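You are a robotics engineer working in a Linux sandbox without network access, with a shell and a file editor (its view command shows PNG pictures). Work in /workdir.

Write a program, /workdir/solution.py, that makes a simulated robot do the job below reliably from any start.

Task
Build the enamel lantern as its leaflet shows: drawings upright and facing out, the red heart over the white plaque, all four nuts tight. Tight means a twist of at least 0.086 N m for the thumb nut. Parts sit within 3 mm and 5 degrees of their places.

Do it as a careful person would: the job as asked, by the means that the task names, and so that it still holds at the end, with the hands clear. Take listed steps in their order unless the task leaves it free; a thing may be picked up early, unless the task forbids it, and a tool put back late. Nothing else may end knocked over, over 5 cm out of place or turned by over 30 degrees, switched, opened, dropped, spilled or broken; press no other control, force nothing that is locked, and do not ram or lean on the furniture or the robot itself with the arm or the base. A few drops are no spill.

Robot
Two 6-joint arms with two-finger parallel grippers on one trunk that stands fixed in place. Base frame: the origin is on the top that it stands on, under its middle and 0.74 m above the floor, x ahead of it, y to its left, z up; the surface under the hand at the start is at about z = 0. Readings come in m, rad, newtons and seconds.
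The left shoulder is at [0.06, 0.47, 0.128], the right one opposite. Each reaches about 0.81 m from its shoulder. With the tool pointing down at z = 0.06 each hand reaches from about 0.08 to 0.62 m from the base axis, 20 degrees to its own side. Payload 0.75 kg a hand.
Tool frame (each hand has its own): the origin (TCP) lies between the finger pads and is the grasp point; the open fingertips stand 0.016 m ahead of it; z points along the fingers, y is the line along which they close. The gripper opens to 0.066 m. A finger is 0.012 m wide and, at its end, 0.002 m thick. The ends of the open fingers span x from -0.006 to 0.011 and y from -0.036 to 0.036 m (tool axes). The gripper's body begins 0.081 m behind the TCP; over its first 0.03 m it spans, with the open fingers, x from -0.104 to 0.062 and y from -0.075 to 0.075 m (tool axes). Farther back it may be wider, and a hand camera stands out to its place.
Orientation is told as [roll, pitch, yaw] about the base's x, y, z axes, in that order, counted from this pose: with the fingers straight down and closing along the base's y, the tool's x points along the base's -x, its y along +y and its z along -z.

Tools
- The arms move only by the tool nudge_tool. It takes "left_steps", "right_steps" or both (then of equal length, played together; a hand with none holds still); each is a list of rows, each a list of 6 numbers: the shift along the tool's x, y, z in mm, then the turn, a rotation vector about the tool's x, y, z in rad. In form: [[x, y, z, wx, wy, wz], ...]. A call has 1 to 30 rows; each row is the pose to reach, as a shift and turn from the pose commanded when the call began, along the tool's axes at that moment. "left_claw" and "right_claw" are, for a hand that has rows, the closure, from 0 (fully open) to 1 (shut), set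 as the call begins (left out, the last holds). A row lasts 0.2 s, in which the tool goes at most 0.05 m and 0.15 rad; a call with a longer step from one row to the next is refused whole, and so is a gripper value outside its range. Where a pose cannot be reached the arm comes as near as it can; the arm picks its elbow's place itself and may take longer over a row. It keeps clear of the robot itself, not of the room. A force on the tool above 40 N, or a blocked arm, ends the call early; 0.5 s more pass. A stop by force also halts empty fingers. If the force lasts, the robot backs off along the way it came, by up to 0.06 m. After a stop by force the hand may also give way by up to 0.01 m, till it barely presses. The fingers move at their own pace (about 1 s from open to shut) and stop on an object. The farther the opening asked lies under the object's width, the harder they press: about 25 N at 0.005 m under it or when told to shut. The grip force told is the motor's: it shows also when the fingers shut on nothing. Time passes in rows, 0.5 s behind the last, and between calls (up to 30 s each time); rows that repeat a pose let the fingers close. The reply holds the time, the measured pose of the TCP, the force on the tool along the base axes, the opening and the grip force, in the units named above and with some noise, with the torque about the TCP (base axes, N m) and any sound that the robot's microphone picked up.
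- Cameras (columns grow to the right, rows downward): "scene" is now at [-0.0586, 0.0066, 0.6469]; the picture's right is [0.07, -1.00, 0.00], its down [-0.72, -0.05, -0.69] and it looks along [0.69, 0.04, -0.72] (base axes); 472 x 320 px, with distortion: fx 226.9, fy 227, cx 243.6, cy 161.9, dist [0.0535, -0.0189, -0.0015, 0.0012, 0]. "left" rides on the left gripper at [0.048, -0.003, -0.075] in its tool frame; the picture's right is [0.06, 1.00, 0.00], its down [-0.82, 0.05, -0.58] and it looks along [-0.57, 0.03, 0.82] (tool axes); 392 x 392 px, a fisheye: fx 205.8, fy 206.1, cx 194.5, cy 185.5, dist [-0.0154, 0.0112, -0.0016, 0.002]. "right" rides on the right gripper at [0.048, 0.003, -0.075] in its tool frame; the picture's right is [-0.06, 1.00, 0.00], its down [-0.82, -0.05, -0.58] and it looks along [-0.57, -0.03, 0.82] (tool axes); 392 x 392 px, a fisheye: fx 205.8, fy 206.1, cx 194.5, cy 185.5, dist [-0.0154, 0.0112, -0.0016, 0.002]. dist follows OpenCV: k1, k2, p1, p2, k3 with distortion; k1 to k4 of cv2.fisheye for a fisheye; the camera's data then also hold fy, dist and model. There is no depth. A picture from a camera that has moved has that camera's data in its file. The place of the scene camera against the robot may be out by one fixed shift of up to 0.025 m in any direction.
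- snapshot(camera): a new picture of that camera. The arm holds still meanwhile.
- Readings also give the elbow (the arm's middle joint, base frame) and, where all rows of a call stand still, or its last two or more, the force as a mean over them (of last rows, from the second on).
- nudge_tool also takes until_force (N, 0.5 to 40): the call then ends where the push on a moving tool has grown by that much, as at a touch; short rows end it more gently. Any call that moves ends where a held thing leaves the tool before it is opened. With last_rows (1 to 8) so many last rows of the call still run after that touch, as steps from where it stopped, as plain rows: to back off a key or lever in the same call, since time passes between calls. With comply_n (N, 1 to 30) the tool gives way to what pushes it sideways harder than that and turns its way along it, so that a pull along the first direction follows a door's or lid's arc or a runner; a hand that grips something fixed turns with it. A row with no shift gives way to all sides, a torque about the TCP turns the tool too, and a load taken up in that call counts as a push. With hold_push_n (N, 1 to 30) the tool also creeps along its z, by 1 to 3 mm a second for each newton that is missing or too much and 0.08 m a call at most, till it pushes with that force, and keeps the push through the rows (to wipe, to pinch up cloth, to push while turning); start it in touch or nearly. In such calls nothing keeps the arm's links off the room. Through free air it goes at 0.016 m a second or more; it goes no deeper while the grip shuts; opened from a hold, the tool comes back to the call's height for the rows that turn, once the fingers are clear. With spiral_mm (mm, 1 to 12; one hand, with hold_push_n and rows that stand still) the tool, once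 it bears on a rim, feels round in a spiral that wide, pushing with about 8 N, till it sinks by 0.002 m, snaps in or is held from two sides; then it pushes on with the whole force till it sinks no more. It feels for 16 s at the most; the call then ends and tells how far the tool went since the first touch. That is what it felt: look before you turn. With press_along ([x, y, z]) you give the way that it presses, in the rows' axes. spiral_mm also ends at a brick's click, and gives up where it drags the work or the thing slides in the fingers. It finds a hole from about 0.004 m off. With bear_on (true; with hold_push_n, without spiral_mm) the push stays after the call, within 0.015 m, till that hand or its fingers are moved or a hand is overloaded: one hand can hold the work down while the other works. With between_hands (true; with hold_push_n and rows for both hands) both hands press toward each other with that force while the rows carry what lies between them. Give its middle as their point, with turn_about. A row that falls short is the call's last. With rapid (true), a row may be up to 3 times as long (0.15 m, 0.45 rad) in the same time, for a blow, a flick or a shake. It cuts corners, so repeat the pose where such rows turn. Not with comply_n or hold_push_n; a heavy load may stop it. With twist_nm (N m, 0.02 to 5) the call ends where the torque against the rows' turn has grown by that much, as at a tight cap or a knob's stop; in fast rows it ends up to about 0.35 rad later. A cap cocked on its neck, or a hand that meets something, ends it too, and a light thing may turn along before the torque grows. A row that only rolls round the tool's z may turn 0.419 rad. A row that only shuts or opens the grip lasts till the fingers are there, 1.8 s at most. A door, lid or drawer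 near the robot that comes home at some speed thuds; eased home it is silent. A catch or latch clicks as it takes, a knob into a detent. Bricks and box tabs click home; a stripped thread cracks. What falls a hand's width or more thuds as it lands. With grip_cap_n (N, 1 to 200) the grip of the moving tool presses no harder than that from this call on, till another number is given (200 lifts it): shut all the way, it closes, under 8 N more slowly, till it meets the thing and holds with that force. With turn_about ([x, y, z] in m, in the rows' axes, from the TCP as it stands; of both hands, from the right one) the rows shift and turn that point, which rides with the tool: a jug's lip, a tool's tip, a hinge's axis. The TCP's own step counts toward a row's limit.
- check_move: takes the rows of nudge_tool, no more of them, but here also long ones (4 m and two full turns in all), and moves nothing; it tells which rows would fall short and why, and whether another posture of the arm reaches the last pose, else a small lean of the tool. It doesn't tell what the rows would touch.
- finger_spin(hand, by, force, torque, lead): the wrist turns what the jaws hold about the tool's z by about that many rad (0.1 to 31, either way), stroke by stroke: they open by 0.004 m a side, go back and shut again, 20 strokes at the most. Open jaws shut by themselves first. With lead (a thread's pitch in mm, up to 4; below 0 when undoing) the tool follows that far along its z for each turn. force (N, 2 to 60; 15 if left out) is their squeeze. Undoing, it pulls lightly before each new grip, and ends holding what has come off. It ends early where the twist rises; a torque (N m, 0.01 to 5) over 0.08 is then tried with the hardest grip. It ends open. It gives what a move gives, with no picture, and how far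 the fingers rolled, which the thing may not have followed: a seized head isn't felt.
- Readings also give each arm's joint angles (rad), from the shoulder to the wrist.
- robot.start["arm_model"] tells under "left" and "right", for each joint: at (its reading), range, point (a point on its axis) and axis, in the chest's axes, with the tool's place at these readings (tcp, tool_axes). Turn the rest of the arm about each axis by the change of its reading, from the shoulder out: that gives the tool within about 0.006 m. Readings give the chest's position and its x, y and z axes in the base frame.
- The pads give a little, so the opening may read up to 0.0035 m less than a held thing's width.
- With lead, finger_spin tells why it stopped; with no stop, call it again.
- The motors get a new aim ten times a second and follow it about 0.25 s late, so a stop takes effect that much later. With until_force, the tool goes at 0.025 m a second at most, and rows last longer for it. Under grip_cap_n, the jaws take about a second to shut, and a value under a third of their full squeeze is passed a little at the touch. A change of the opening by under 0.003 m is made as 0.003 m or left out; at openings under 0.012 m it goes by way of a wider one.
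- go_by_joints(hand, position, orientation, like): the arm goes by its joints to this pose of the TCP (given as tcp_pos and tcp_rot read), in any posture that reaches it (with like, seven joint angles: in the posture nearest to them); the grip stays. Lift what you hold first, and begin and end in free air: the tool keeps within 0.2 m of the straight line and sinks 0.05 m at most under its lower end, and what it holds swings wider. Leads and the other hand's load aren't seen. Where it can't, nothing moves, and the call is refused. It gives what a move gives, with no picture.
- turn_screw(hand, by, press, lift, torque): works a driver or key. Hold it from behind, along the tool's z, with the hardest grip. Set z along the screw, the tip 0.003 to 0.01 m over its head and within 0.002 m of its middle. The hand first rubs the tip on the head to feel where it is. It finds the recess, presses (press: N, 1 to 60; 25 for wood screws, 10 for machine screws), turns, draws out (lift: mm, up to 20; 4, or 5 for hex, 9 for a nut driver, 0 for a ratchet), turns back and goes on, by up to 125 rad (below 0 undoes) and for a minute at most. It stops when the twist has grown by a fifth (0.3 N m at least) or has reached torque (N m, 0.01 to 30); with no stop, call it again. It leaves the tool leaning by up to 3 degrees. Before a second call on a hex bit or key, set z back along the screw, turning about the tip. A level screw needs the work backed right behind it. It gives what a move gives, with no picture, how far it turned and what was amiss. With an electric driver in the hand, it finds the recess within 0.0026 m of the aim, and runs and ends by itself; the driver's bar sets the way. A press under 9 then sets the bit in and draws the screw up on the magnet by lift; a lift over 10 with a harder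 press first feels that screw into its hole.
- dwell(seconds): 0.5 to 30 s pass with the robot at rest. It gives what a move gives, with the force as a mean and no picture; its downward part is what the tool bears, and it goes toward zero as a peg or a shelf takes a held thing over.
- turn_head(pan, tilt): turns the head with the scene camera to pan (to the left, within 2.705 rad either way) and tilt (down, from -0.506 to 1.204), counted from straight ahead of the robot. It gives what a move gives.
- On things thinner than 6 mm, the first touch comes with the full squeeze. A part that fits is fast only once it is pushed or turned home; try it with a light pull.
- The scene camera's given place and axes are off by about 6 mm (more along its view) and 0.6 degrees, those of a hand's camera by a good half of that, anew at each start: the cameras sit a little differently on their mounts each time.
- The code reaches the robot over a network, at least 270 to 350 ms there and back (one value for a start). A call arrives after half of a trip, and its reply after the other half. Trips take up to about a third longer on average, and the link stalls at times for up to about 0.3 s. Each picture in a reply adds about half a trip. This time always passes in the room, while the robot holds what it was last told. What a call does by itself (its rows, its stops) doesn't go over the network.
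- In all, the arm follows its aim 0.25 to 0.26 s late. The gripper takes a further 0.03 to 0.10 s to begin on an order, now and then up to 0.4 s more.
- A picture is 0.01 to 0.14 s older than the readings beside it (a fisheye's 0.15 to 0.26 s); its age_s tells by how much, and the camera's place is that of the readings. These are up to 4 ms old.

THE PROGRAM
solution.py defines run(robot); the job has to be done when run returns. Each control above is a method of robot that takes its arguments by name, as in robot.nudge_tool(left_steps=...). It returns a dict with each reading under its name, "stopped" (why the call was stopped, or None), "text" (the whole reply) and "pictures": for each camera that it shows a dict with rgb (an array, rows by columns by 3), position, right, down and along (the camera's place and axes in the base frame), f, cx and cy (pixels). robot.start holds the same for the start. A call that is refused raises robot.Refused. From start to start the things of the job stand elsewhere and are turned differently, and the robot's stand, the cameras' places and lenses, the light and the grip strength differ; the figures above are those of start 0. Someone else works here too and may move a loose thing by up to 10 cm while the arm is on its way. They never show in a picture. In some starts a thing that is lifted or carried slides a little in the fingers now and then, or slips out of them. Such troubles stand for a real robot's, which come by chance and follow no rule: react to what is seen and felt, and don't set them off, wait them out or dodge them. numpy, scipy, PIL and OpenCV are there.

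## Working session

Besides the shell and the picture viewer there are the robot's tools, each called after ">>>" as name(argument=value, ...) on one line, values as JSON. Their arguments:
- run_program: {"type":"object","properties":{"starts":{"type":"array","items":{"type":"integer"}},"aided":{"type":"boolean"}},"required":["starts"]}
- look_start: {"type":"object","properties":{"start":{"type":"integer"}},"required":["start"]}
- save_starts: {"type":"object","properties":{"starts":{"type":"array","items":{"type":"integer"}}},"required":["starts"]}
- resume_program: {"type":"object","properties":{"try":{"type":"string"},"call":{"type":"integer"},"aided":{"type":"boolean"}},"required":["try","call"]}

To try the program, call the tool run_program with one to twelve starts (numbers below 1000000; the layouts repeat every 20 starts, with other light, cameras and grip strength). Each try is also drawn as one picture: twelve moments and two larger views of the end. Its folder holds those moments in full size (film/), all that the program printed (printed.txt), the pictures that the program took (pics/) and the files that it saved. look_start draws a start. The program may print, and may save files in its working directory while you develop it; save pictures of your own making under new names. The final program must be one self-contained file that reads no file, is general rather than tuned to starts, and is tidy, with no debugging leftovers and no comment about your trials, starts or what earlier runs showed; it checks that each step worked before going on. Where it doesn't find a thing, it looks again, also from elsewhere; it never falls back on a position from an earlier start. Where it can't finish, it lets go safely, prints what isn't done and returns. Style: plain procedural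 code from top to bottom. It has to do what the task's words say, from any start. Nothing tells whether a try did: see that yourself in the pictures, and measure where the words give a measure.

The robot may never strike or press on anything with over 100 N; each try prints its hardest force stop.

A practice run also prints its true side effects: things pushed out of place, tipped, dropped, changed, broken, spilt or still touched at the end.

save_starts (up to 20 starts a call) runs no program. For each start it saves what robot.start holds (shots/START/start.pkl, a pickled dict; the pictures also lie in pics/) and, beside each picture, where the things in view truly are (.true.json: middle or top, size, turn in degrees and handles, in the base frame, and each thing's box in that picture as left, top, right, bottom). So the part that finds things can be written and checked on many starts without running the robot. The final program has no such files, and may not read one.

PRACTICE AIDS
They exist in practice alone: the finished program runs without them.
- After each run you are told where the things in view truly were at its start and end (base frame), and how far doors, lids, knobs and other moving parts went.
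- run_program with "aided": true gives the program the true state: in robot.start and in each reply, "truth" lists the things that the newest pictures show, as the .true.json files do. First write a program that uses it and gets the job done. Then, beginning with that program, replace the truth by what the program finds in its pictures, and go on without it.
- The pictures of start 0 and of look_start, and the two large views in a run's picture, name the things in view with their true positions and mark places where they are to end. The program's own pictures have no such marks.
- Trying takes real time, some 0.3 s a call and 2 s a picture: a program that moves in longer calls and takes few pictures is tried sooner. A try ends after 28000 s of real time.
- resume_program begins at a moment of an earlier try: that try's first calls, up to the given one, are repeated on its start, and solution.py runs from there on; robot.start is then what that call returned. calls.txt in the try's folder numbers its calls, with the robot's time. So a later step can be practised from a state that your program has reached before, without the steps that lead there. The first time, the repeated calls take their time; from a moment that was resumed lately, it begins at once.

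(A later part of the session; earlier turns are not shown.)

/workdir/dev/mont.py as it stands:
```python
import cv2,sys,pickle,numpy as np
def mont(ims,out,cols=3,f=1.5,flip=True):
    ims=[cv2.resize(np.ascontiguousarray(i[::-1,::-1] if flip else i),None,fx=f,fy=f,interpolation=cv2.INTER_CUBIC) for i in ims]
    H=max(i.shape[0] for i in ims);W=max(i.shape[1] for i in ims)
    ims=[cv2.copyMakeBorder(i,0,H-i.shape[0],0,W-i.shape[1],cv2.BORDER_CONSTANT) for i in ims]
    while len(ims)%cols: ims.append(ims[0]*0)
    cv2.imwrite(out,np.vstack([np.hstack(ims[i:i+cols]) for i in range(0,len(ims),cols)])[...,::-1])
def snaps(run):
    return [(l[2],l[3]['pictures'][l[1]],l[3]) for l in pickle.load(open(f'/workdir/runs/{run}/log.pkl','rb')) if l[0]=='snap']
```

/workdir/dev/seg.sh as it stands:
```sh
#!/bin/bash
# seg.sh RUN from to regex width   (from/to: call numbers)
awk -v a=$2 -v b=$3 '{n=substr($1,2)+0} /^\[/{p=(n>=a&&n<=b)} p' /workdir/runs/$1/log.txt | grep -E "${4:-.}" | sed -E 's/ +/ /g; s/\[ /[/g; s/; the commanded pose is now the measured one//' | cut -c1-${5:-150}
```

```bash
cd /workdir/dev; bash seg.sh 035_start11 785 870 . 200
```

```text
[785 1864s] glide r 2 at [260.7 -57.5 139.4] miss [2.4 2.4 -0.7] dq [-1. 4.7 -4.9 -3.4 -9.7 -0.6] F [1.5 4.2 0.1] op 66.0
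[785 1864s] DONE base[7.9 7.6 -1.1]([0.291, -0.029, 0.057], [0.006, 0.109], -92.0, 0) nut4[8.5 7.7 0.8]([0.248, -0.069, 0.11], [0.102, 0.118], -177.0, 0)
[785 1864s] CHECKPOINT nut13
[785 1864s] wall 5024
[785 1864s] plan nut 2 left [272. 203.5 24.4 0. 0. -1047.2]
[787 1872s] travel r 22 at [311.9 -471.9 259.1] miss [2.1 -2. -0.8] dq [-22.2 6.3 -2.2 17. -4.3 -7. ] F [3.5 0.2 2.2] op 66.0
[788 1877s] travel l 17 at [269.8 205.1 68.4] miss [-2.2 1.6 -1. ] dq [2.8 -5.8 11.4 -1. -5.2 7.9] F [-0.8 0.5 -1.5] op 66.0
[789 1877s] pic left nut2=0.84
[790 1880s] glide l 4 at [271.8 202.6 47.8] miss [0.4 -0.2 -0.1] dq [0.1 2.6 -3.5 -1.6 3.4 3.2] F [-0.3 0.8 -1.4] op 36.0
[791 1880s] pic left nut2=0.85
[792 1883s] glide l 7 at [270.9 202.6 25.6] miss [-0.5 -0.1 -0.2] dq [0.8 -2.1 4.1 2. -5.8 -10.6] F [-0.9 -0.8 -1.4] op 36.0
[794 1890s] glide l 12 at [270.2 203.7 72.7] miss [-0.3 0.1 1.6] dq [-1.4 -6.1 1.9 3.8 -0.5 2.5] F [-1. 0.2 -0.7] op 19.1
[795 1890s] pic left nut2=0.96
[797 1900s] travel l 32 at [342.1 18.7 147.4] miss [0.9 1.8 -1. ] dq [-3.1 8.8 -12.3 -0.1 17.1 1.8] F [-4.3 6.7 -3.1] op 19.1
[799 1907s] travel r 17 at [313.4 -82.5 156.6] miss [0.3 -1.5 -0.8] dq [-7. -0.1 3. 15.5 6.3 -13.1] F [-2. -1. -1.7] op 66.0
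[800 1907s] pic right lantern=0.62 nut2=0.85
[801 1907s] pic left lantern=0.59 nut2=0.87
[802 1911s] glide l 1 at [341.4 15.9 136.7] miss [0.4 -1.4 -5.5] dq [-0. 11. -1.2 1.9 -5.1 0.2] F [-1.9 1.9 -2.5] op 19.1
[803 1911s] pic right lantern=0.60 nut2=0.83
[804 1911s] line_up nut 2 [-0.1 1.3 -5. -2.9 -3.7 -0.3] sd [0.2 0.3 0.3 15.9 6.9 6.6]
[804 1911s] pic left lantern=0.55 nut2=0.83
[805 1917s] settle l 11 at [340.2 16.6 133.2] miss [-0.9 -0.6 1.5] dq [3. -2.6 -0.5 -2.6 -0. -0.1] F [-1.4 0.8 -0.9] op 19.1
[806 1917s] pic right lantern=0.60 nut2=0.73
[807 1917s] line_up nut 2 [0.8 0.7 -1.7 1.4 5.6 3.5] sd [0.2 0.3 0.3 16.2 7. 6.7]
[807 1917s] pic left lantern=0.57 nut2=0.83
[808 1922s] settle l 11 at [340.4 17.5 131.4] miss [-0.7 0.3 -0.1] dq [1.5 -0.5 1.2 -1.7 1.7 2. ] F [-2.9 3.2 -1.7] op 19.1
[809 1922s] pic right lantern=0.63 nut2=0.80
[810 1922s] line_up nut 2 [0.7 -0.1 -0.3 -3.1 0.2 -0.4] sd [0.2 0.4 0.5 19. 7.3 7. ]
[810 1922s] pic left lantern=0.54 nut2=0.84
[811 1927s] dip l 5 at [341.5 17. 127.1] miss [1.1 -0.6 4.9] dq [-1.7 -5.6 -6.2 1.5 1. -1.8] F [-2.3 4.5 -1.4] op 19.1
[811 1927s] dipped -0.4663462365865562
[813 1930s] dip l 5 at [340.9 16.9 137.3] miss [0.4 -0.2 1.1] dq [-0.8 -0.3 -3. 1.2 1. -3.9] F [-1.2 2.8 -1.1] op 19.1
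[814 1930s] pic right lantern=0.62 nut2=0.37
[815 1930s] seen False 10.3059377053848 [0.3 0. 17.3 -8.4 -11.1 -588.6] base[8.3 7.7 -1.2]([0.291, -0.029, 0.057], [0.006, 0.109], -92.0, 0) nut2[7.1 8.4 3. ]([0.335, 0.01, 0.126], [0.116, 0.135], -12
[815 1930s] pic left lantern=0.56 nut2=0.75
[816 1934s] NOT IN
[817 1936s] glide l 1 at [341.6 15.5 144.3] miss [0.1 -0.3 2.1] dq [-0.2 -1.2 -4.9 0.8 3.1 1.9] F [-0.8 0.2 -0.5] op 19.1
[818 1936s] pic right lantern=0.62 nut2=0.82
[819 1936s] pic left lantern=0.63 nut2=0.84
[820 1940s] glide l 3 at [341.5 16.9 140.7] miss [0.5 0.2 -0.8] dq [-1. 1.3 0.2 0.1 -0.3 -1.1] F [-0.8 1.2 -1.6] op 19.1
[821 1940s] pic right lantern=0.62 nut2=0.67
[822 1940s] line_up nut 2 [0.9 -1.7 -10.3 25.5 -2.5 -2.8] sd [0.3 0.5 0.6 39.1 11.4 11.3]
[822 1940s] pic left lantern=0.53 nut2=0.84
[823 1946s] settle l 11 at [342.8 15. 127.2] miss [0.5 0.1 -3.3] dq [-1.3 10.9 -8.5 1.2 7. -2.4] F [-3.1 3.4 -1.8] op 18.8
[824 1946s] pic right lantern=0.60 nut2=0.66
[825 1946s] line_up nut 2 [0.7 -0.6 2.9 -19.5 -8. 0.4] sd [0.3 0.9 1.3 36.6 11.6 11.8]
[825 1946s] pic left lantern=0.56 nut2=0.87
[826 1952s] settle l 11 at [342.4 15. 132.1] miss [-0.8 -0.2 1.8] dq [0.1 -7.5 7.5 3.7 -5.8 0.2] F [-0.6 1. -1.3] op 18.5
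[827 1952s] pic right lantern=0.63 nut2=0.74
[828 1952s] line_up nut 2 [0.6 0. -1.5 3.1 -0.6 0. ] sd [0.2 0.4 0.5 33.5 11.5 11.4]
[828 1952s] pic left lantern=0.57 nut2=0.87
[829 1956s] dip l 6 at [342.7 14. 126.9] miss [0.6 -1. 5.2] dq [0.3 -7.2 -4.6 -0.8 -1.3 0.2] F [-2. 3.2 -0.8] op 17.2
[829 1956s] dipped -0.17544249080429178
[831 1960s] dip l 5 at [340.1 14.8 127.1] miss [-0.7 0.5 -9.2] dq [0.4 11. 10.9 0.8 -5.6 0.1] F [-2.2 1.5 -7.8] op 16.8
[832 1960s] pic right lantern=0.64
[833 1960s] seen False 1.6234173156313911 [-1.4 -1.2 8.6 -2.5 23.9 -596. ] base[7.6 8.1 -1.2]([0.294, -0.027, 0.057], [0.006, 0.109], -92.0, 0) nut2[6.3 6.8 3.4]([0.336, 0.013, 0.115], [0.107, 0.123],
[833 1960s] pic left lantern=0.56 nut2=0.77
[834 1963s] NOT IN
[835 1965s] glide l 3 at [342.8 16.3 143.5] miss [0.2 0.2 0.9] dq [0.1 -0.6 -2.1 -1.7 2.2 0.6] F [-4.1 5.8 -3.4] op 16.5
[836 1965s] pic right lantern=0.65
[837 1965s] pic left lantern=0.64 nut2=0.75
[838 1969s] glide l 2 at [341.8 17.2 135.5] miss [-0.3 -0.3 -4.2] dq [2.1 2.1 10.2 -3.3 -9.7 2.4] F [0.1 -1.7 -1.8] op 16.5
[839 1969s] pic right lantern=0.64
[840 1969s] line_up nut 2 [0.6 -0.2 -6.7 -9.1 -3.4 -0.3] sd [0.2 1. 1.3 34.1 11.9 11.6]
[840 1969s] pic left lantern=0.55 nut2=0.74
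[841 1972s] !! nudge_tool stopped in row 3 (left hand): the held thing left the tool [('heard', 'thud')]
[841 1972s] FAIL the nut is no longer in the left hand
[844 1980s] travel r 16 at [314.5 -473.7 259.4] miss [4.2 -3.7 -0.4] dq [-13.2 7.8 -5.1 -1.6 -12.1 0.4] F [0.8 0.6 -2.2] op 66.0
[846 1984s] glide l 2 at [339.3 16.1 163. ] miss [-0.7 0. 5.7] dq [-1.1 -8. -4.6 6.1 4.3 0.4] F [3.5 -4.9 1.2] op 9.9
[848 1993s] travel l 31 at [305.8 471.2 259.3] miss [-3.4 1.3 -0.3] dq [-29.5 -21.7 20. 29.4 -12.6 -24.6] F [3.8 -0.6 1.7] op 9.9
[849 1993s] plan pass nut 2 right [120. -0. 1.]
[849 1993s] pic scene lantern=0.74 dome=0.70 nut1=0.87 nut2=0.64
[851 2004s] travel r 22 at [567.2 -175.7 77.4] miss [7. 6.9 7.9] dq [8.2 25.3 -74.1 -10.3 20.9 21.7] F [-4.1 -2.2 2.9] op 66.0
[852 2004s] FAIL the nut is not where it was
[852 2004s] pic right nut2=0.14
[854 2009s] glide l 2 at [301.2 473.5 269.4] miss [-3. 1.5 -4.3] dq [-30.6 -7.8 22.5 28.8 -6.1 -21.1] F [1. 0. -0.7] op 20.1
[857 2020s] dip r 32 at [574.2 -173.1 141.3] miss [6.1 1.5 2.3] dq [-0.7 15.9 -35.3 -6.3 -1.3 19.4] F [5.1 3.3 0.9] op 66.0
[859 2026s] travel r 21 at [311.1 -474.9 259.4] miss [1.1 -4.9 -0.7] dq [-16.2 -17.8 16.6 -5. -32.1 6.6] F [3.9 0.3 2.4] op 66.0
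[860 2026s] plan nut 1 left [291.6 333.4 24.5 0. 0. -523.6]
[860 2026s] pic scene lantern=0.74 dome=0.70 nut1=0.89 nut2=0.26
[861 2031s] travel l 11 at [295.3 331.3 72.9] miss [3.8 -2.1 3.5] dq [-12.7 -2.5 -10.4 20.2 -1.1 4.4] F [0.4 -1.1 -1.6] op 65.7
[862 2031s] pic left nut1=0.83
[863 2035s] glide l 6 at [292.5 332.1 44.8] miss [-0.8 -2.5 1. ] dq [9.8 -4. 0.5 -0.4 -2.7 -0.7] F [2. -1.1 -2.3] op 35.6
[864 2035s] pic left nut1=0.85
[865 2039s] glide l 8 at [293.3 335. 20.7] miss [0. 0.6 -0.7] dq [-3.7 3.8 -1.2 3.3 2.2 1.5] F [2.1 -1. -2.1] op 35.6
[867 2045s] glide l 12 at [293.6 333.8 68.3] miss [0.5 -0.7 2.5] dq [0.9 -10.8 1.6 0.8 -3.6 1.9] F [-0.9 0.5 0.1] op 18.8
[868 2045s] pic left nut1=0.89
[870 2054s] travel l 31 at [343.6 23.1 144.6] miss [1.9 0.4 -3.4] dq [1.9 9.7 -6.3 -13.9 3.2 7.7] F [3. -4.2 2.3] op 18.8
```

```bash
cd /workdir/dev; grep -n "CHECKPOINT frame" ../runs/035_start8/log.txt; bash seg.sh 035_start8 395 560 . 170 | head -150
```

```text
512:[409 946s] CHECKPOINT frame10
[395 913s] pic left lantern=0.52 green=0.63
[396 913s] line_up green [0.4 1. 0.1 5.5 -0.5 -0.9] sd [0.2 0.3 0.2 5.7 2.4 2.2]
[396 913s] pic right lantern=0.52 green=0.51
[397 918s] dip r 6 at [284.4 -44.2 148.1] miss [-0.1 0.3 0.1] dq [-0.1 1.3 -2.4 1.8 2.6 1.2] F [-1.2 -0.7 -1. ] op 0.7
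[397 918s] dipped -6.743896844476002
[398 918s] pic left lantern=0.50 green=0.62
[399 918s] seen True -6.984865873732517 [-1. -1.3 63. -24.7 15.1 -0.2] base[8.1 0.8 -0.6]([0.235, -0.041, 0.057], [0.006, 0.109], -89.0, 0) green[7.5 -0.2 2.4]([0.276, -0
[399 918s] pic right lantern=0.50 green=0.45
[401 927s] travel l 26 at [309.2 465.8 261.9] miss [-1.1 -4.3 2.3] dq [-13.7 -22.1 12.1 38.2 -18.2 -29. ] F [0. -1. -2.8] op 65.5
[402 930s] glide r 8 at [284.5 -44.5 123.6] miss [0. 0. 0.2] dq [-0.2 1.9 -4.4 -0.9 6.5 -0.1] F [-0.9 -0.1 -1. ] op 0.7
[402 930s] down [-0.2 -0.1 38.7 -3.5 1.6 1.8]
[403 933s] glide r 8 at [285.5 -44. 99.5] miss [0.9 0.6 0.9] dq [-1.8 -0.4 -1.6 3. -1.8 -0.7] F [0.1 0.4 0.4] op 0.7
[403 933s] down [0.9 0.9 14.7 4.3 -0.1 -2.8]
[404 936s] glide r 3 at [284.4 -45. 92.6] miss [-0.2 -0.4 -0.3] dq [-0.3 -2.2 4.9 1.8 -5. -0.3] F [-2. -1.8 -0.8] op 0.7
[404 936s] down [-0.2 -0.3 7.8 2.2 -0.3 -2.1]
[405 938s] glide r 8 at [284.9 -44.1 86.3] miss [0.3 0.5 3.4] dq [-1.1 -6.3 -1.1 3.6 0.9 -3.7] F [-1.2 -0.5 0.9] op 0.7
[405 938s] home [0.4 0.9 1.5 7.3 -2.1 0.9]
[407 943s] glide r 7 at [285.6 -43. 111. ] miss [0.7 1.1 -0.4] dq [0.5 2.7 -1.9 -0.7 -4.3 -1.7] F [0.9 2.6 0. ] op 12.6
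[408 943s] placed [0.3 0.3 0.5 0.2 4.4 6.2] 0.6207792927919648
[408 943s] pic right lantern=0.50 green=0.58
[409 946s] glide r 3 at [285.3 -45.2 138.6] miss [-0.1 -1.7 -1.5] dq [-0.6 -0.1 3.5 -4. 2.5 2. ] F [-0.6 -0.5 -1.1] op 12.6
[409 946s] DONE base[8.3 0.8 -0.6]([0.235, -0.041, 0.057], [0.006, 0.109], -89.0, 0) green[8.1 0.5 0.4]([0.277, -0.04, 0.059], [0.024, 0.093], 91.0, 0)
[409 946s] CHECKPOINT frame10
[409 946s] wall 2318
[409 946s] plan frame right [154. -228.4 26. 0. 0. 1579.4]
[410 951s] travel r 11 at [154.6 -226.5 72.9] miss [0.5 1.6 1.7] dq [3. -8.1 1.4 -4.6 -8.3 7.2] F [0.5 -0.1 0.1] op 65.5
[411 951s] pic right frame=0.58
[412 954s] glide r 5 at [155.6 -228.5 47.7] miss [1. -0.4 -0.7] dq [-5.4 3.3 -0.6 2. -0.1 -6.3] F [1.4 1.7 -1. ] op 40.6
[413 954s] pic right frame=0.52
[414 957s] glide r 7 at [155.4 -227.3 25.9] miss [0.7 0.9 -0.4] dq [1.2 7.8 -7.3 -4.5 5.5 9.9] F [2.4 0.6 -1.8] op 40.6
[416 963s] glide r 12 at [155.9 -226.4 71.5] miss [0.1 -0.6 0.3] dq [-1. -4.8 3.8 -0.4 -2.9 -6.5] F [0. -0.9 -0.3] op 24.8
[417 963s] pic right frame=0.68
[418 969s] travel r 14 at [201.8 -38.9 140. ] miss [0.4 -1.6 -0.4] dq [-2.1 -1.3 3.6 0.4 2.5 -7. ] F [-1.1 -2.3 -1.1] op 24.8
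[420 978s] travel l 22 at [300.6 53.2 141.5] miss [3.3 -3.4 4.9] dq [0.2 -2.7 -7.2 14.8 -10.7 -15.3] F [-0.5 0.5 0.1] op 65.5
[421 978s] pic left lantern=0.46 frame=0.51
[422 978s] pic right lantern=0.47 frame=0.67
[423 982s] glide r 1 at [201.4 -38.9 134.9] miss [0.1 0.9 0.3] dq [-0.8 1.4 -3.2 3. -0.3 0.2] F [-0.3 0. 0.8] op 24.8
[424 982s] pic left lantern=0.45 frame=0.34
[425 982s] line_up frame [-0.4 0.1 -10.9 -1.7 -2. -12.1] sd [0.4 0.6 0.5 5.2 3.7 7.6]
[425 982s] pic right lantern=0.41 frame=0.69
[426 988s] settle r 11 at [200.1 -39.1 122.8] miss [-1.2 -0.3 -1.3] dq [3.1 3.8 -1.5 -1.6 4.9 -3.3] F [-1. -1.5 -1.6] op 24.8
[427 988s] pic left lantern=0.47 frame=0.30
[428 988s] line_up frame [1.6 -1.4 1.2 6.8 -0.1 10.1] sd [1. 0.5 0.5 4.8 3.5 11.7]
[428 988s] pic right lantern=0.45 frame=0.69
[429 993s] settle r 11 at [201. -41.5 122.4] miss [-0.9 -0.5 -1.7] dq [2.9 2.9 1.2 -3. 1.9 3.7] F [-0.3 -2.3 -2.1] op 24.8
[430 993s] pic left lantern=0.45 frame=0.29
[431 993s] line_up frame [2. -1.6 1.6 7. 1.3 -44. ] sd [0.5 0.4 0.5 4.7 3.4 6.7]
[431 993s] pic right lantern=0.41 frame=0.68
[432 999s] settle r 11 at [204.1 -41.8 123.1] miss [0.5 -0.5 -0.9] dq [-0.6 2.3 -0.3 -2.1 2.2 -1.2] F [-0.8 -2.6 -1.5] op 24.8
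[433 999s] pic left lantern=0.44 frame=0.33
[434 999s] line_up frame [-1.4 1.6 0.9 3.2 0.1 15.4] sd [0.4 0.4 0.5 4.5 3.3 3.4]
[434 999s] pic right lantern=0.17 frame=0.68
[435 1005s] settle r 11 at [200.3 -42. 124.3] miss [-0.1 0.1 0.3] dq [1.3 0.1 -1.1 -2.4 1.3 0.2] F [1.2 -0.3 -0.6] op 24.8
[436 1005s] pic left lantern=0.44 frame=0.31
[437 1005s] line_up frame [-1. -3.6 -0.4 1. 2.4 -14.4] sd [1.3 0.7 0.5 4.5 3.3 18.5]
[437 1005s] pic right lantern=0.33 frame=0.67
[438 1011s] settle r 11 at [199.6 -43. 124.9] miss [-0.1 1.9 0.8] dq [0.6 1. -4.2 1.9 -3.1 1.9] F [1.3 3.3 -0.4] op 24.8
[439 1011s] pic left lantern=0.47 frame=0.33
[440 1011s] line_up frame [1.4 0.7 -0.9 -8. -0.1 16.2] sd [0.5 0.5 0.5 4.3 3.2 3.7]
[440 1011s] pic right lantern=0.15 frame=0.72
[441 1016s] settle r 11 at [200.1 -43.1 123.5] miss [-0.2 -0.4 -0.6] dq [-0.1 -0.3 2.5 0.5 -1.2 -0.1] F [-0.3 0.1 -0.8] op 24.8
[442 1016s] pic left lantern=0.46 frame=0.28
[443 1016s] line_up frame [0.8 -0.8 0.6 1.2 -0.9 -15.6] sd [1. 1. 0.5 4.4 3.2 7.1]
[443 1016s] pic right lantern=0.34 frame=0.68
[444 1022s] settle r 11 at [201.6 -42.9 123.7] miss [0.2 0.3 -0.3] dq [0.4 -0.1 1.1 -1.4 -3.1 2.1] F [-0.7 0.4 -0.1] op 24.8
[445 1022s] pic left lantern=0.47 frame=0.28
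[446 1022s] line_up frame [-0.2 1.2 0.2 -2. 1.9 16.3] sd [0.5 0.5 0.5 4.3 3.2 3.3]
[446 1022s] pic right lantern=0.23 frame=0.72
[447 1028s] settle r 11 at [200.2 -44.6 124.8] miss [-0.7 -2.1 0.7] dq [-0.9 -3.9 3.6 2.2 6.1 -0.1] F [-2.6 -6.2 -1.9] op 24.8
[448 1028s] pic left lantern=0.48 frame=0.31
[449 1028s] line_up frame [0.6 2.4 -0.5 5.1 -3.8 2.2] sd [0.5 0.5 0.5 4.3 3.1 3.1]
[449 1028s] pic right lantern=0.12 frame=0.70
[450 1034s] settle r 11 at [200.9 -41.6 123.7] miss [-0.1 0.7 -0.3] dq [1.2 0.6 0. -1.3 -3.2 1.7] F [0.2 0. -0.9] op 24.8
[451 1034s] pic left lantern=0.47 frame=0.29
[452 1034s] line_up frame [5.7 -5.5 0.2 -1.9 2.2 -2.4] sd [1. 0.4 0.5 4.4 3.2 8.9]
[452 1034s] pic right lantern=0.39 frame=0.69
[453 1040s] settle r 11 at [206.2 -46.6 122.4] miss [-0.5 0.3 -1.7] dq [0.9 3.3 0.6 0.8 -1.4 -1.6] F [-0.2 1.8 -0.7] op 24.8
[454 1040s] pic left lantern=0.49 frame=0.26
[455 1040s] line_up frame [-5.4 4.6 1.7 2. -1.4 1.8] sd [0.6 0.6 0.5 4.3 3.1 3.7]
[455 1040s] pic right frame=0.73
[456 1045s] settle r 11 at [201.2 -42.2 124.2] miss [0.4 -0.1 0.2] dq [0.4 0.8 -1.7 -3. 2.1 0.6] F [-0.6 -2. -1.7] op 24.8
[457 1045s] pic left lantern=0.49 frame=0.28
[458 1045s] line_up frame [0.8 -1.3 -0.3 1.9 2.8 0.2] sd [0.5 0.4 0.5 4.3 3.1 6.3]
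[458 1045s] pic right lantern=0.43 frame=0.69
[459 1051s] settle r 11 at [201.5 -43.3 124.6] miss [-0.5 0.4 0.5] dq [-0.3 -0.4 -1.3 3.7 0.8 -1.8] F [-0.2 -1.4 -0.9] op 24.8
[460 1053s] glide r 2 at [201.5 -43.6 134.7] miss [-0.1 -0.3 -2.7] dq [0.2 4.1 3.1 -0.7 -2.2 -1. ] F [-1.4 -1.1 -2. ] op 24.8
[461 1053s] pic left lantern=0.47 frame=0.34
[462 1053s] pic right lantern=0.51 frame=0.70
[463 1057s] glide r 1 at [201.4 -43.1 134.3] miss [0. 0.3 -0.1] dq [-1.4 1.4 -1.9 3.4 1. -1.4] F [-1.2 -2.2 -1.5] op 24.8
[464 1057s] pic left lantern=0.47 frame=0.33
[465 1057s] line_up frame [-1.5 1. -10.2 -0.5 -3.6 -31.7] sd [0.5 1. 0.4 4. 2.8 11.8]
[465 1057s] pic right lantern=0.44 frame=0.71
[466 1063s] settle r 11 at [199.5 -41.1 124.8] miss [-0.3 -0.2 0.9] dq [0.8 -2.6 1. -0.5 0.2 4.4] F [-0.1 -0.8 -1.4] op 24.8
[467 1063s] pic left lantern=0.47 frame=0.31
[468 1063s] line_up frame [0.8 -0.6 -0.8 0.2 2.2 -7.6] sd [0.4 0.5 0.4 4.2 2.9 3.5]
[468 1063s] pic right lantern=0.21 frame=0.66
[469 1069s] settle r 11 at [200. -42.5 124. ] miss [-0.2 -0.1 -0.1] dq [1.1 0.2 -0.1 -1.6 0.7 -2.1] F [0.5 -1.3 -0.8] op 24.8
[470 1069s] pic left lantern=0.49 frame=0.31
[471 1069s] line_up frame [0.3 -3. 0.1 1.1 1.2 -19.7] sd [0.5 0.5 0.4 4.2 2.9 6.7]
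[471 1069s] pic right lantern=0.37 frame=0.70
[472 1075s] settle r 11 at [200.3 -43.8 124.4] miss [-0.1 0.6 0.4] dq [1. -1.3 0.7 -0.8 -3.5 -1.4] F [0.5 1.5 0.8] op 24.8
[473 1075s] pic left lantern=0.45 frame=0.33
[474 1075s] line_up frame [4.3 3.7 -0.5 -4.5 1.4 6. ] sd [0.9 0.9 0.4 4.2 3. 6.8]
[474 1075s] pic right lantern=0.51 frame=0.70
[475 1081s] settle r 11 at [203.5 -40.8 124.1] miss [-0.3 -0.8 0.1] dq [0.5 -2. 2.8 -1.1 0.4 1.6] F [-1.3 -5.1 -1.9] op 24.8
[476 1081s] pic left lantern=0.47 frame=0.31
[477 1081s] line_up frame [-1.4 -0.5 0.2 2.1 -0.5 6.1] sd [0.6 0.4 0.4 4.1 3. 9.9]
[477 1081s] pic right lantern=0.34 frame=0.71
[478 1087s] settle r 11 at [201.7 -42.1 124.1] miss [-0.1 -0.4 0. ] dq [0.1 -0.1 0.1 -0.1 2.3 4.2] F [-0.7 -1.8 -0.8] op 24.8
[479 1087s] pic left lantern=0.47 frame=0.28
[480 1087s] line_up frame [2.7 -0.3 0. 2.1 -0.2 28.3] sd [0.6 0.5 0.4 4.2 3. 7.3]
[480 1087s] pic right lantern=0.41 frame=0.69
[481 1093s] settle r 11 at [204.8 -44.6 122. ] miss [0.7 -0.8 -2. ] dq [-2.1 3.2 2.1 0. -0.3 -2.7] F [-0.6 -2.9 -1.8] op 24.8
[482 1093s] pic left lantern=0.49 frame=0.32
[483 1093s] line_up frame [-5.7 3.2 2.1 4.4 -1.4 -40.8] sd [0.5 0.6 0.4 4.3 3. 8.6]
[483 1093s] pic right lantern=0.54 frame=0.70
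[484 1099s] settle r 11 at [199.9 -40.4 124.4] miss [0.6 -0.7 0.3] dq [-1.3 -1.3 1. -1.1 1.1 -1.9] F [-1.3 -3.8 -3. ] op 24.8
[485 1099s] pic left lantern=0.46 frame=0.27
[486 1099s] line_up frame [2.5 0.7 -0.3 2. 2. -19.9] sd [1. 0.9 0.5 4.2 3. 6.9]
[486 1099s] pic right lantern=0.35 frame=0.71
[487 1105s] settle r 11 at [202.1 -37.6 125.8] miss [-0.8 1.3 1.7] dq [1.6 -2.2 -2.5 2.4 -1.6 2.2] F [-0.4 -2.4 -1.7] op 24.8
[488 1105s] pic left lantern=0.45 frame=0.35
[489 1105s] line_up frame [-3.5 -5.3 -1.7 -10.3 -0.2 -1.9] sd [0.8 0.4 0.2 3.4 2.6 4.9]
[489 1105s] pic right lantern=0.65 frame=0.71
[490 1111s] settle r 11 at [198.3 -42.2 125.4] miss [-0.3 0.8 1.2] dq [0.5 -1.4 -2.1 1.5 -0.5 -3.7] F [-1.8 -2.2 -0.4] op 24.8
[491 1111s] pic left lantern=0.49 frame=0.33
[492 1111s] line_up frame [6.6 3.4 -1.2 -3.8 -0.3 19.6] sd [5. 5.2 0.3 3.9 2.8 122.5]
[492 1111s] pic right lantern=0.42 frame=0.71
[493 1117s] settle r 11 at [204.8 -39.5 123.7] miss [-0.1 0. -0.5] dq [0.4 -0.7 2.7 -0.6 -3.5 1.1] F [-0.5 -0.2 -0.7] op 24.8
[494 1117s] pic left lantern=0.48 frame=0.28
[495 1117s] line_up frame [-3.2 -3.5 0.6 -1. -0.2 -1.9] sd [2. 1.7 0.4 4.1 2.8 42.3]
[495 1117s] pic right lantern=0.39 frame=0.73
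[496 1123s] settle r 11 at [202.1 -42.4 124.5] miss [0.7 0.4 0.3] dq [-0.1 0.6 -2.1 -2.4 -0.2 1.5] F [-0.1 -0.8 -0.6] op 24.8
[497 1123s] pic left lantern=0.49 frame=0.29
[498 1123s] line_up frame [-2.1 -1.9 -0.5 -1.2 2.3 0.7] sd [0.4 0.7 0.4 4.1 2.9 10.9]
[498 1123s] pic right lantern=0.36 frame=0.72
[499 1129s] settle r 11 at [200.1 -44.2 123.6] miss [0.3 -0.1 -0.5] dq [0. 2.8 -2.5 -1.5 3.2 -0.9] F [-0.8 -0.5 -0.4] op 24.8
[500 1131s] glide r 3 at [200.2 -43.3 137.2] miss [0. 0.9 -2.4] dq [0.1 7. -2.5 1.1 -1. -0.6] F [1.8 5.6 0. ] op 24.8
[501 1131s] pic left lantern=0.46 frame=0.31
[502 1131s] pic right lantern=0.49 frame=0.68
[503 1135s] glide r 1 at [199.5 -41.6 135.6] miss [0.3 -0.9 1. ] dq [-1.7 -2.8 0.9 1.1 2.6 1.9] F [-1.1 -3.1 -1.8] op 24.8
[504 1135s] pic left lantern=0.45 frame=0.30
[505 1135s] line_up frame [0.3 1.7 -11.5 2.3 0.2 -2.8] sd [0.4 0.5 0.4 4.1 3. 6.4]
[505 1135s] pic right lantern=0.49 frame=0.71
[506 1141s] settle r 11 at [199.1 -40.2 124. ] miss [0.3 0.7 -0.1] dq [-0.3 2.5 -3.4 0.2 0.3 3.2] F [-0.7 0.3 -1.5] op 24.8
[507 1141s] pic left lantern=0.46 frame=0.31
[508 1141s] line_up frame [-0.1 -6. 0.2 0.3 0.4 -0.4] sd [0.8 0.4 0.5 4.3 3. 8.9]
[508 1141s] pic right lantern=0.65 frame=0.70
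[509 1147s] settle r 11 at [197.8 -47.2 124.7] miss [-0.9 -0.7 0.5] dq [1.6 -2. 1.3 -0.3 3.1 -2.6] F [-1.1 -4.3 -1.3] op 24.8
[510 1147s] pic left lantern=0.49 frame=0.29
```

```bash
cd /workdir/dev; cat ov.py | head -40; python ov.py 035_start8 451,452,454,455 2
```

```text
"""usage: ov.py run call,call,.. [f] [crop u0,v0,u1,v1] [raw]"""
import sys,glob,pickle,os; sys.path.insert(0,'/workdir/dev')
import numpy as np,cv2, lantern as L, dbg
from mont import mont
np.set_printoptions(precision=2,suppress=True,linewidth=200)
def load(run,n):
    fs=sorted(glob.glob(f'/workdir/runs/{run}/ov/*.pkl'),key=lambda f:int(os.path.basename(f)[:-4])); ns=[int(os.path.basename(f)[:-4]) for f in fs]
    d=pickle.load(open(fs[ns.index(n)],'rb'))
    L.STATE.clear(); L.STATE.update(d['S']); L.FRAMES.clear(); L.FRAMES.update(d['F']); L.ARMS.clear(); L.ARMS.update(d['A'])
    L.SEATS.update(d.get('E',{}))
    for k,f in L.FRAMES.items():
        if f['solids']: f['solids']=L.RACKED[k] if k in L.RACKED and not f['parent'] else L.SHAPES[L.kind(k)]
    pic=d['pic']; pic['rgb']=cv2.imdecode(pic['png'],1)
    pic['image']=cv2.GaussianBlur(pic['rgb'].astype(np.float32),(0,0),0.6)
    pic['blind']=np.zeros(pic['rgb'].shape[:2],bool) if d['cam']=='scene' else L.blind_spots(pic,d['cam'])
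    return pic,d
def calls(run): return sorted(int(os.path.basename(f)[:-4]) for f in glob.glob(f'/workdir/runs/{run}/ov/*.pkl'))
if __name__=='__main__':
    f=float(sys.argv[3]) if len(sys.argv)>3 else 2; ims=[]
    for item in sys.argv[2].split(','):
        run,n=(item.split(':') if ':' in item else (sys.argv[1],item))
        pic,d=load(run,int(n)); im=dbg.overlay(pic,[] if 'raw' in sys.argv else d['names'],f)
        if d['cam']!='scene': im=np.ascontiguousarray(im[::-1,::-1])
        if len(sys.argv)>4 and ',' in sys.argv[4]: a=(np.array(eval(sys.argv[4]))*f).astype(int); im=np.ascontiguousarray(im[a[1]:a[3],a[0]:a[2]])
        cv2.putText(im,str(n),(5,20),0,.7,(255,255,0),2); ims.append(im)
    mont(ims,'/workdir/tmp/a.png',cols=min(len(ims),max(1,1700//ims[0].shape[1])),f=1,flip=False)
```

View /workdir/tmp/a.png

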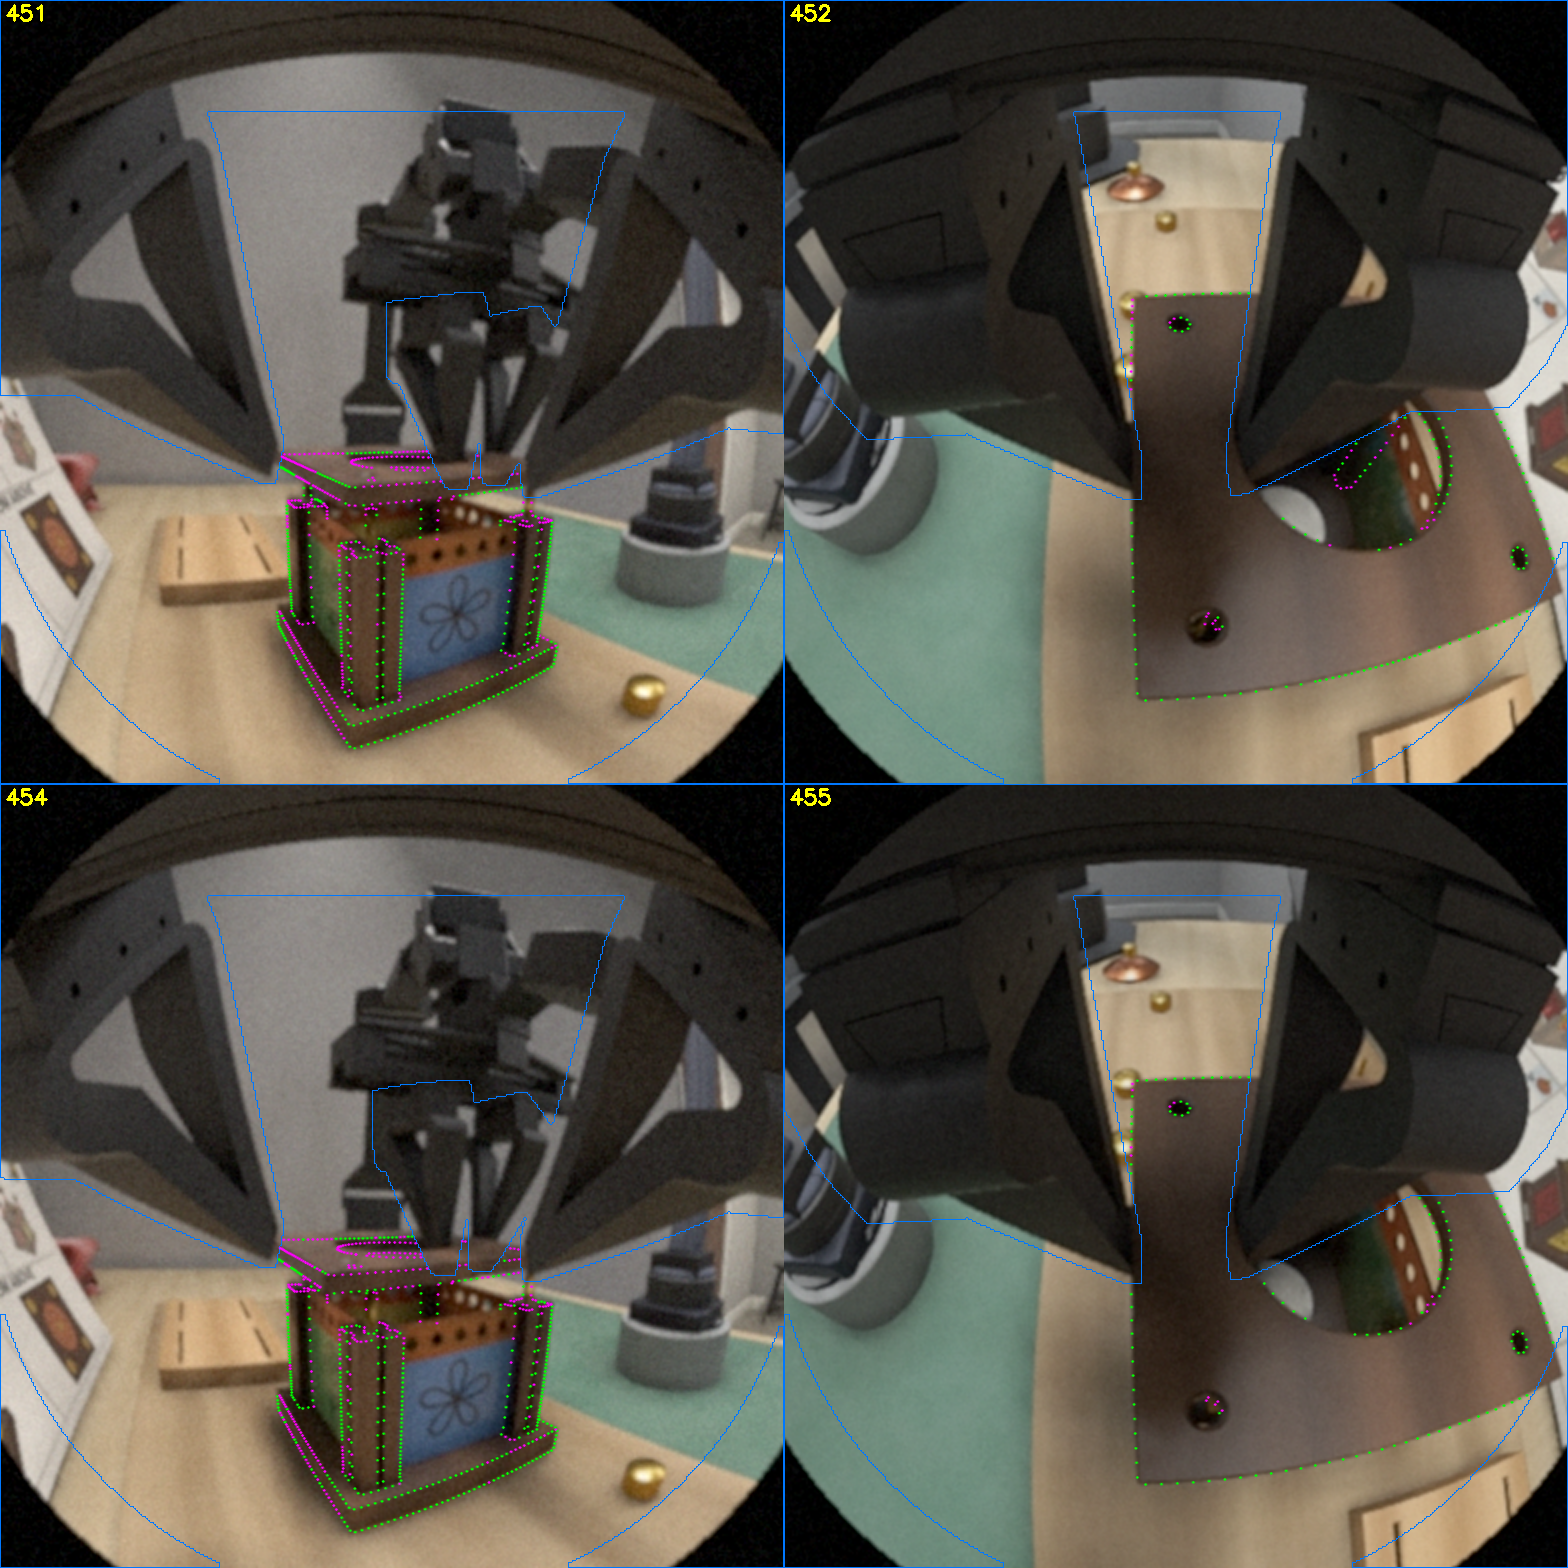

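```bash
cd /workdir/dev; python ov.py 035_start8 421,451 5 130,200,300,290; cp ../tmp/a.png ../tmp/b.png; python ov.py 035_start8 421,451 5 130,200,300,290 raw; python -c "
import cv2,numpy as np
cv2.imwrite('/workdir/tmp/a.png',np.vstack([cv2.imread('/workdir/tmp/b.png'),cv2.imread('/workdir/tmp/a.png')]))"; cat dbg.py; sed -n 120,230p src/a_geometry.py
```

```text
import numpy as np, cv2
import lantern as L
from vis0 import draw
def overlay(pic,names,f=3,crop=False):
    im=cv2.resize((255*(pic['rgb']/255.)**0.8).astype(np.uint8),None,fx=f,fy=f,interpolation=cv2.INTER_CUBIC)
    cs,_=cv2.findContours(cv2.resize(pic['blind'].astype(np.uint8),None,fx=f,fy=f,interpolation=cv2.INTER_NEAREST),cv2.RETR_LIST,cv2.CHAIN_APPROX_NONE); cv2.drawContours(im,cs,-1,(0,120,255),1)
    U=[]
    for n in names:
        if n not in L.ARMS and not L.FRAMES.get(n,{}).get('solids'): continue
        e=L.finger_edges(pic,n) if n in L.ARMS else L.part_edges(pic,n)
        if not len(e['uv']): continue
        o,s=L.edge_peaks(pic['image'],e,2); ok=(s/(1+(o/.5)**2)).max(1)>.3*e['weight']
        draw(pic,e['uv'][ok],f,(0,255,0),im); draw(pic,e['uv'][~ok],f,(255,0,255),im); U.append(e['uv'])
    if crop and U:
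        U=np.vstack(U)*f; a=np.maximum(U.min(0)-20*f,0).astype(int); b=(U.max(0)+20*f).astype(int); im=im[a[1]:b[1],a[0]:b[0]]
    return im
        q = t * t
        t = d / (1 + q * (k[0] + q * (k[1] + q * (k[2] + q * k[3]))))
    return np.c_[unit(a) * np.sin(t)[:, None], np.cos(t)]


# ---------------------------------------------------------------- solids

def line(a, b, step):
    """Points along a line, each with the line's direction."""
    a, b = np.array(a, float), np.array(b, float)
    n = max(1, int(norm(b - a) / step + 0.37))
    return np.c_[a + np.outer((np.arange(n) + 0.5) / n, b - a), np.tile(unit(b - a), (n, 1))]


def ring(x, y, z, r, step):
    a = np.linspace(0, 2 * np.pi, max(8, int(2 * np.pi * r / step)), endpoint=False)
    return np.c_[x + r * np.cos(a), y + r * np.sin(a), z + 0 * a, -np.sin(a), np.cos(a), 0 * a]


def block(x, y, half_x, half_y, z0, z1, colour, cuts=(), step=3.0):
    lo, hi = np.array([x - half_x, y - half_y, z0]) * MM, np.array([x + half_x, y + half_y, z1]) * MM
    corners = [np.where([i & 1, i & 2, i & 4], hi, lo) for i in range(8)]
    edges = [line(corners[i], corners[i | b], step * MM) for i in range(8) for b in (1, 2, 4) if not i & b]
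    return dict(middle=(lo + hi) / 2, half=(hi - lo) / 2, round=None, colour=colour, cuts=cuts, edges=np.vstack(edges))


def drum(x, y, r, z0, z1, colour, cuts=(), step=2.0, cap=False):
    """An upright cylinder, or with cap the part of a ball that stands on the same circle and is as high."""
    rings = [ring(x * MM, y * MM, z * MM, r * MM, step * MM) for z in ([z0] if cap else [z0, z1])]
    radius = (r * r / (z1 - z0) + z1 - z0) / 2 if cap else r
    return dict(block(x, y, r, r, z0, z1, colour, cuts), step=step * MM, edges=np.vstack(rings),
                round=(np.array([x, y, z1 - radius if cap else z0]) * MM, radius * MM, np.array([1, 1, 1.0 * cap])))


def span(solid, o, D, grow=0.0):
    """Where rays from o enter and leave a solid, and its normals there."""
    D = np.where(np.abs(D) < 1e-9, 1e-9, D)
    centre, half = (solid["middle"] - o) / D, (solid["half"] + grow) / np.abs(D)
    t0, t1 = (centre - half).max(1), (centre + half).min(1)
    n0, n1 = -np.sign(D) * (centre - half == t0[:, None]), np.sign(D) * (centre + half == t1[:, None])
    if solid["round"]:
        centre, r, w = solid["round"]
        q = o - centre
        a, b = (D * D) @ w + 1e-12, D @ (q * w)
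        disc = b * b - a * (q * q @ w - r * r)
        root = np.sqrt(np.maximum(disc, 0))
        s0, s1 = np.where(disc > 0, (-b - root) / a, 9.0), np.where(disc > 0, (-b + root) / a, -9.0)
        n0 = np.where((s0 > t0)[:, None], unit((q + s0[:, None] * D) * w), n0)
        n1 = np.where((s1 < t1)[:, None], unit((q + s1[:, None] * D) * w), n1)
        t0, t1 = np.maximum(t0, s0), np.minimum(t1, s1)
    return t0, t1, n0, n1


def distance(solid, points):
    """About how far the points lie outside a solid."""
    d = np.abs(points - solid["middle"]) - solid["half"]
    if solid["round"]:
        centre, r, w = solid["round"]
        d[:, 0], d[:, 1] = -1, np.sqrt((points - centre) ** 2 @ w) - r
    return norm(np.maximum(d, 0)) + np.minimum(d.max(1), 0)


def cast(poses, eye, D):
    """Depth, name of the part and expected colour along rays from the eye."""
    depth = np.where(D[:, 2] < -0.01, -eye[2] / np.minimum(D[:, 2], -0.01), 5.0)
    owner = np.full(len(D), "table", object)
    colour = np.tile(TABLE[1], (len(D), 1))
    for name, M in poses.items():
        o, local = carry(inverse(M), eye), D @ M[:3, :3]
        for solid in FRAMES[name]["solids"]:
            middle = solid["middle"] - o
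            i = np.flatnonzero(middle @ middle - (local @ middle) ** 2 < solid["half"] @ solid["half"])
            if not len(i):
                continue
            t, end, normal, _ = span(solid, o, local[i])
            keep = (t < end) & (t > 0) & (t < depth[i])
            i, t, end, normal = i[keep], t[keep], end[keep], normal[keep]
            paint = np.tile(solid["colour"], (len(i), 1, 1))
            for cut in solid["cuts"] if len(i) else ():
                a, b, _, wall = span(cut, o, local[i], 2e-5)
                inside = (a <= t) & (t < b)
                t = np.where(inside, b, t)
                normal[inside], paint[inside] = -wall[inside], cut["colour"]
            keep = (t < end) & (t < depth[i])
            i, up = i[keep], np.clip(normal[keep] @ M[2, :3], 0, 1)[:, None]
            depth[i], owner[i], colour[i] = t[keep], name, paint[keep, 0] * (1 - up) + paint[keep, 1] * up
    return depth, owner, colour


def outline(solids, o):
    """Points and directions of the edges of solids as seen from o."""
    edges = []
    for solid in solids:
        edges += [solid["edges"]] + [cut["edges"] for cut in solid["cuts"]]
        if not solid["round"]:
            continue
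        centre, r, w = solid["round"]
        v = (o - centre) * w
        d = max(norm(v), 1.01 * r)
        if w[2]:
            limb = ring(0, 0, r * r / d, r * np.sqrt(1 - (r / d) ** 2), solid["step"])
            R = rot(unit(np.cross([0, 0, 1], v)) * np.arccos(v[2] / d))
            limb = np.c_[limb[:, :3] @ R.T + centre, limb[:, 3:] @ R.T]
            edges.append(limb[limb[:, 2] > solid["middle"][2] - solid["half"][2]])
        else:
            for a in np.arctan2(v[1], v[0]) + np.array([1, -1]) * np.arccos(r / d):
                foot = centre + r * np.array([np.cos(a), np.sin(a), 0])
                edges.append(line(foot, foot + solid["half"] * [0, 0, 2], solid["step"]))
    return np.vstack(edges)
```

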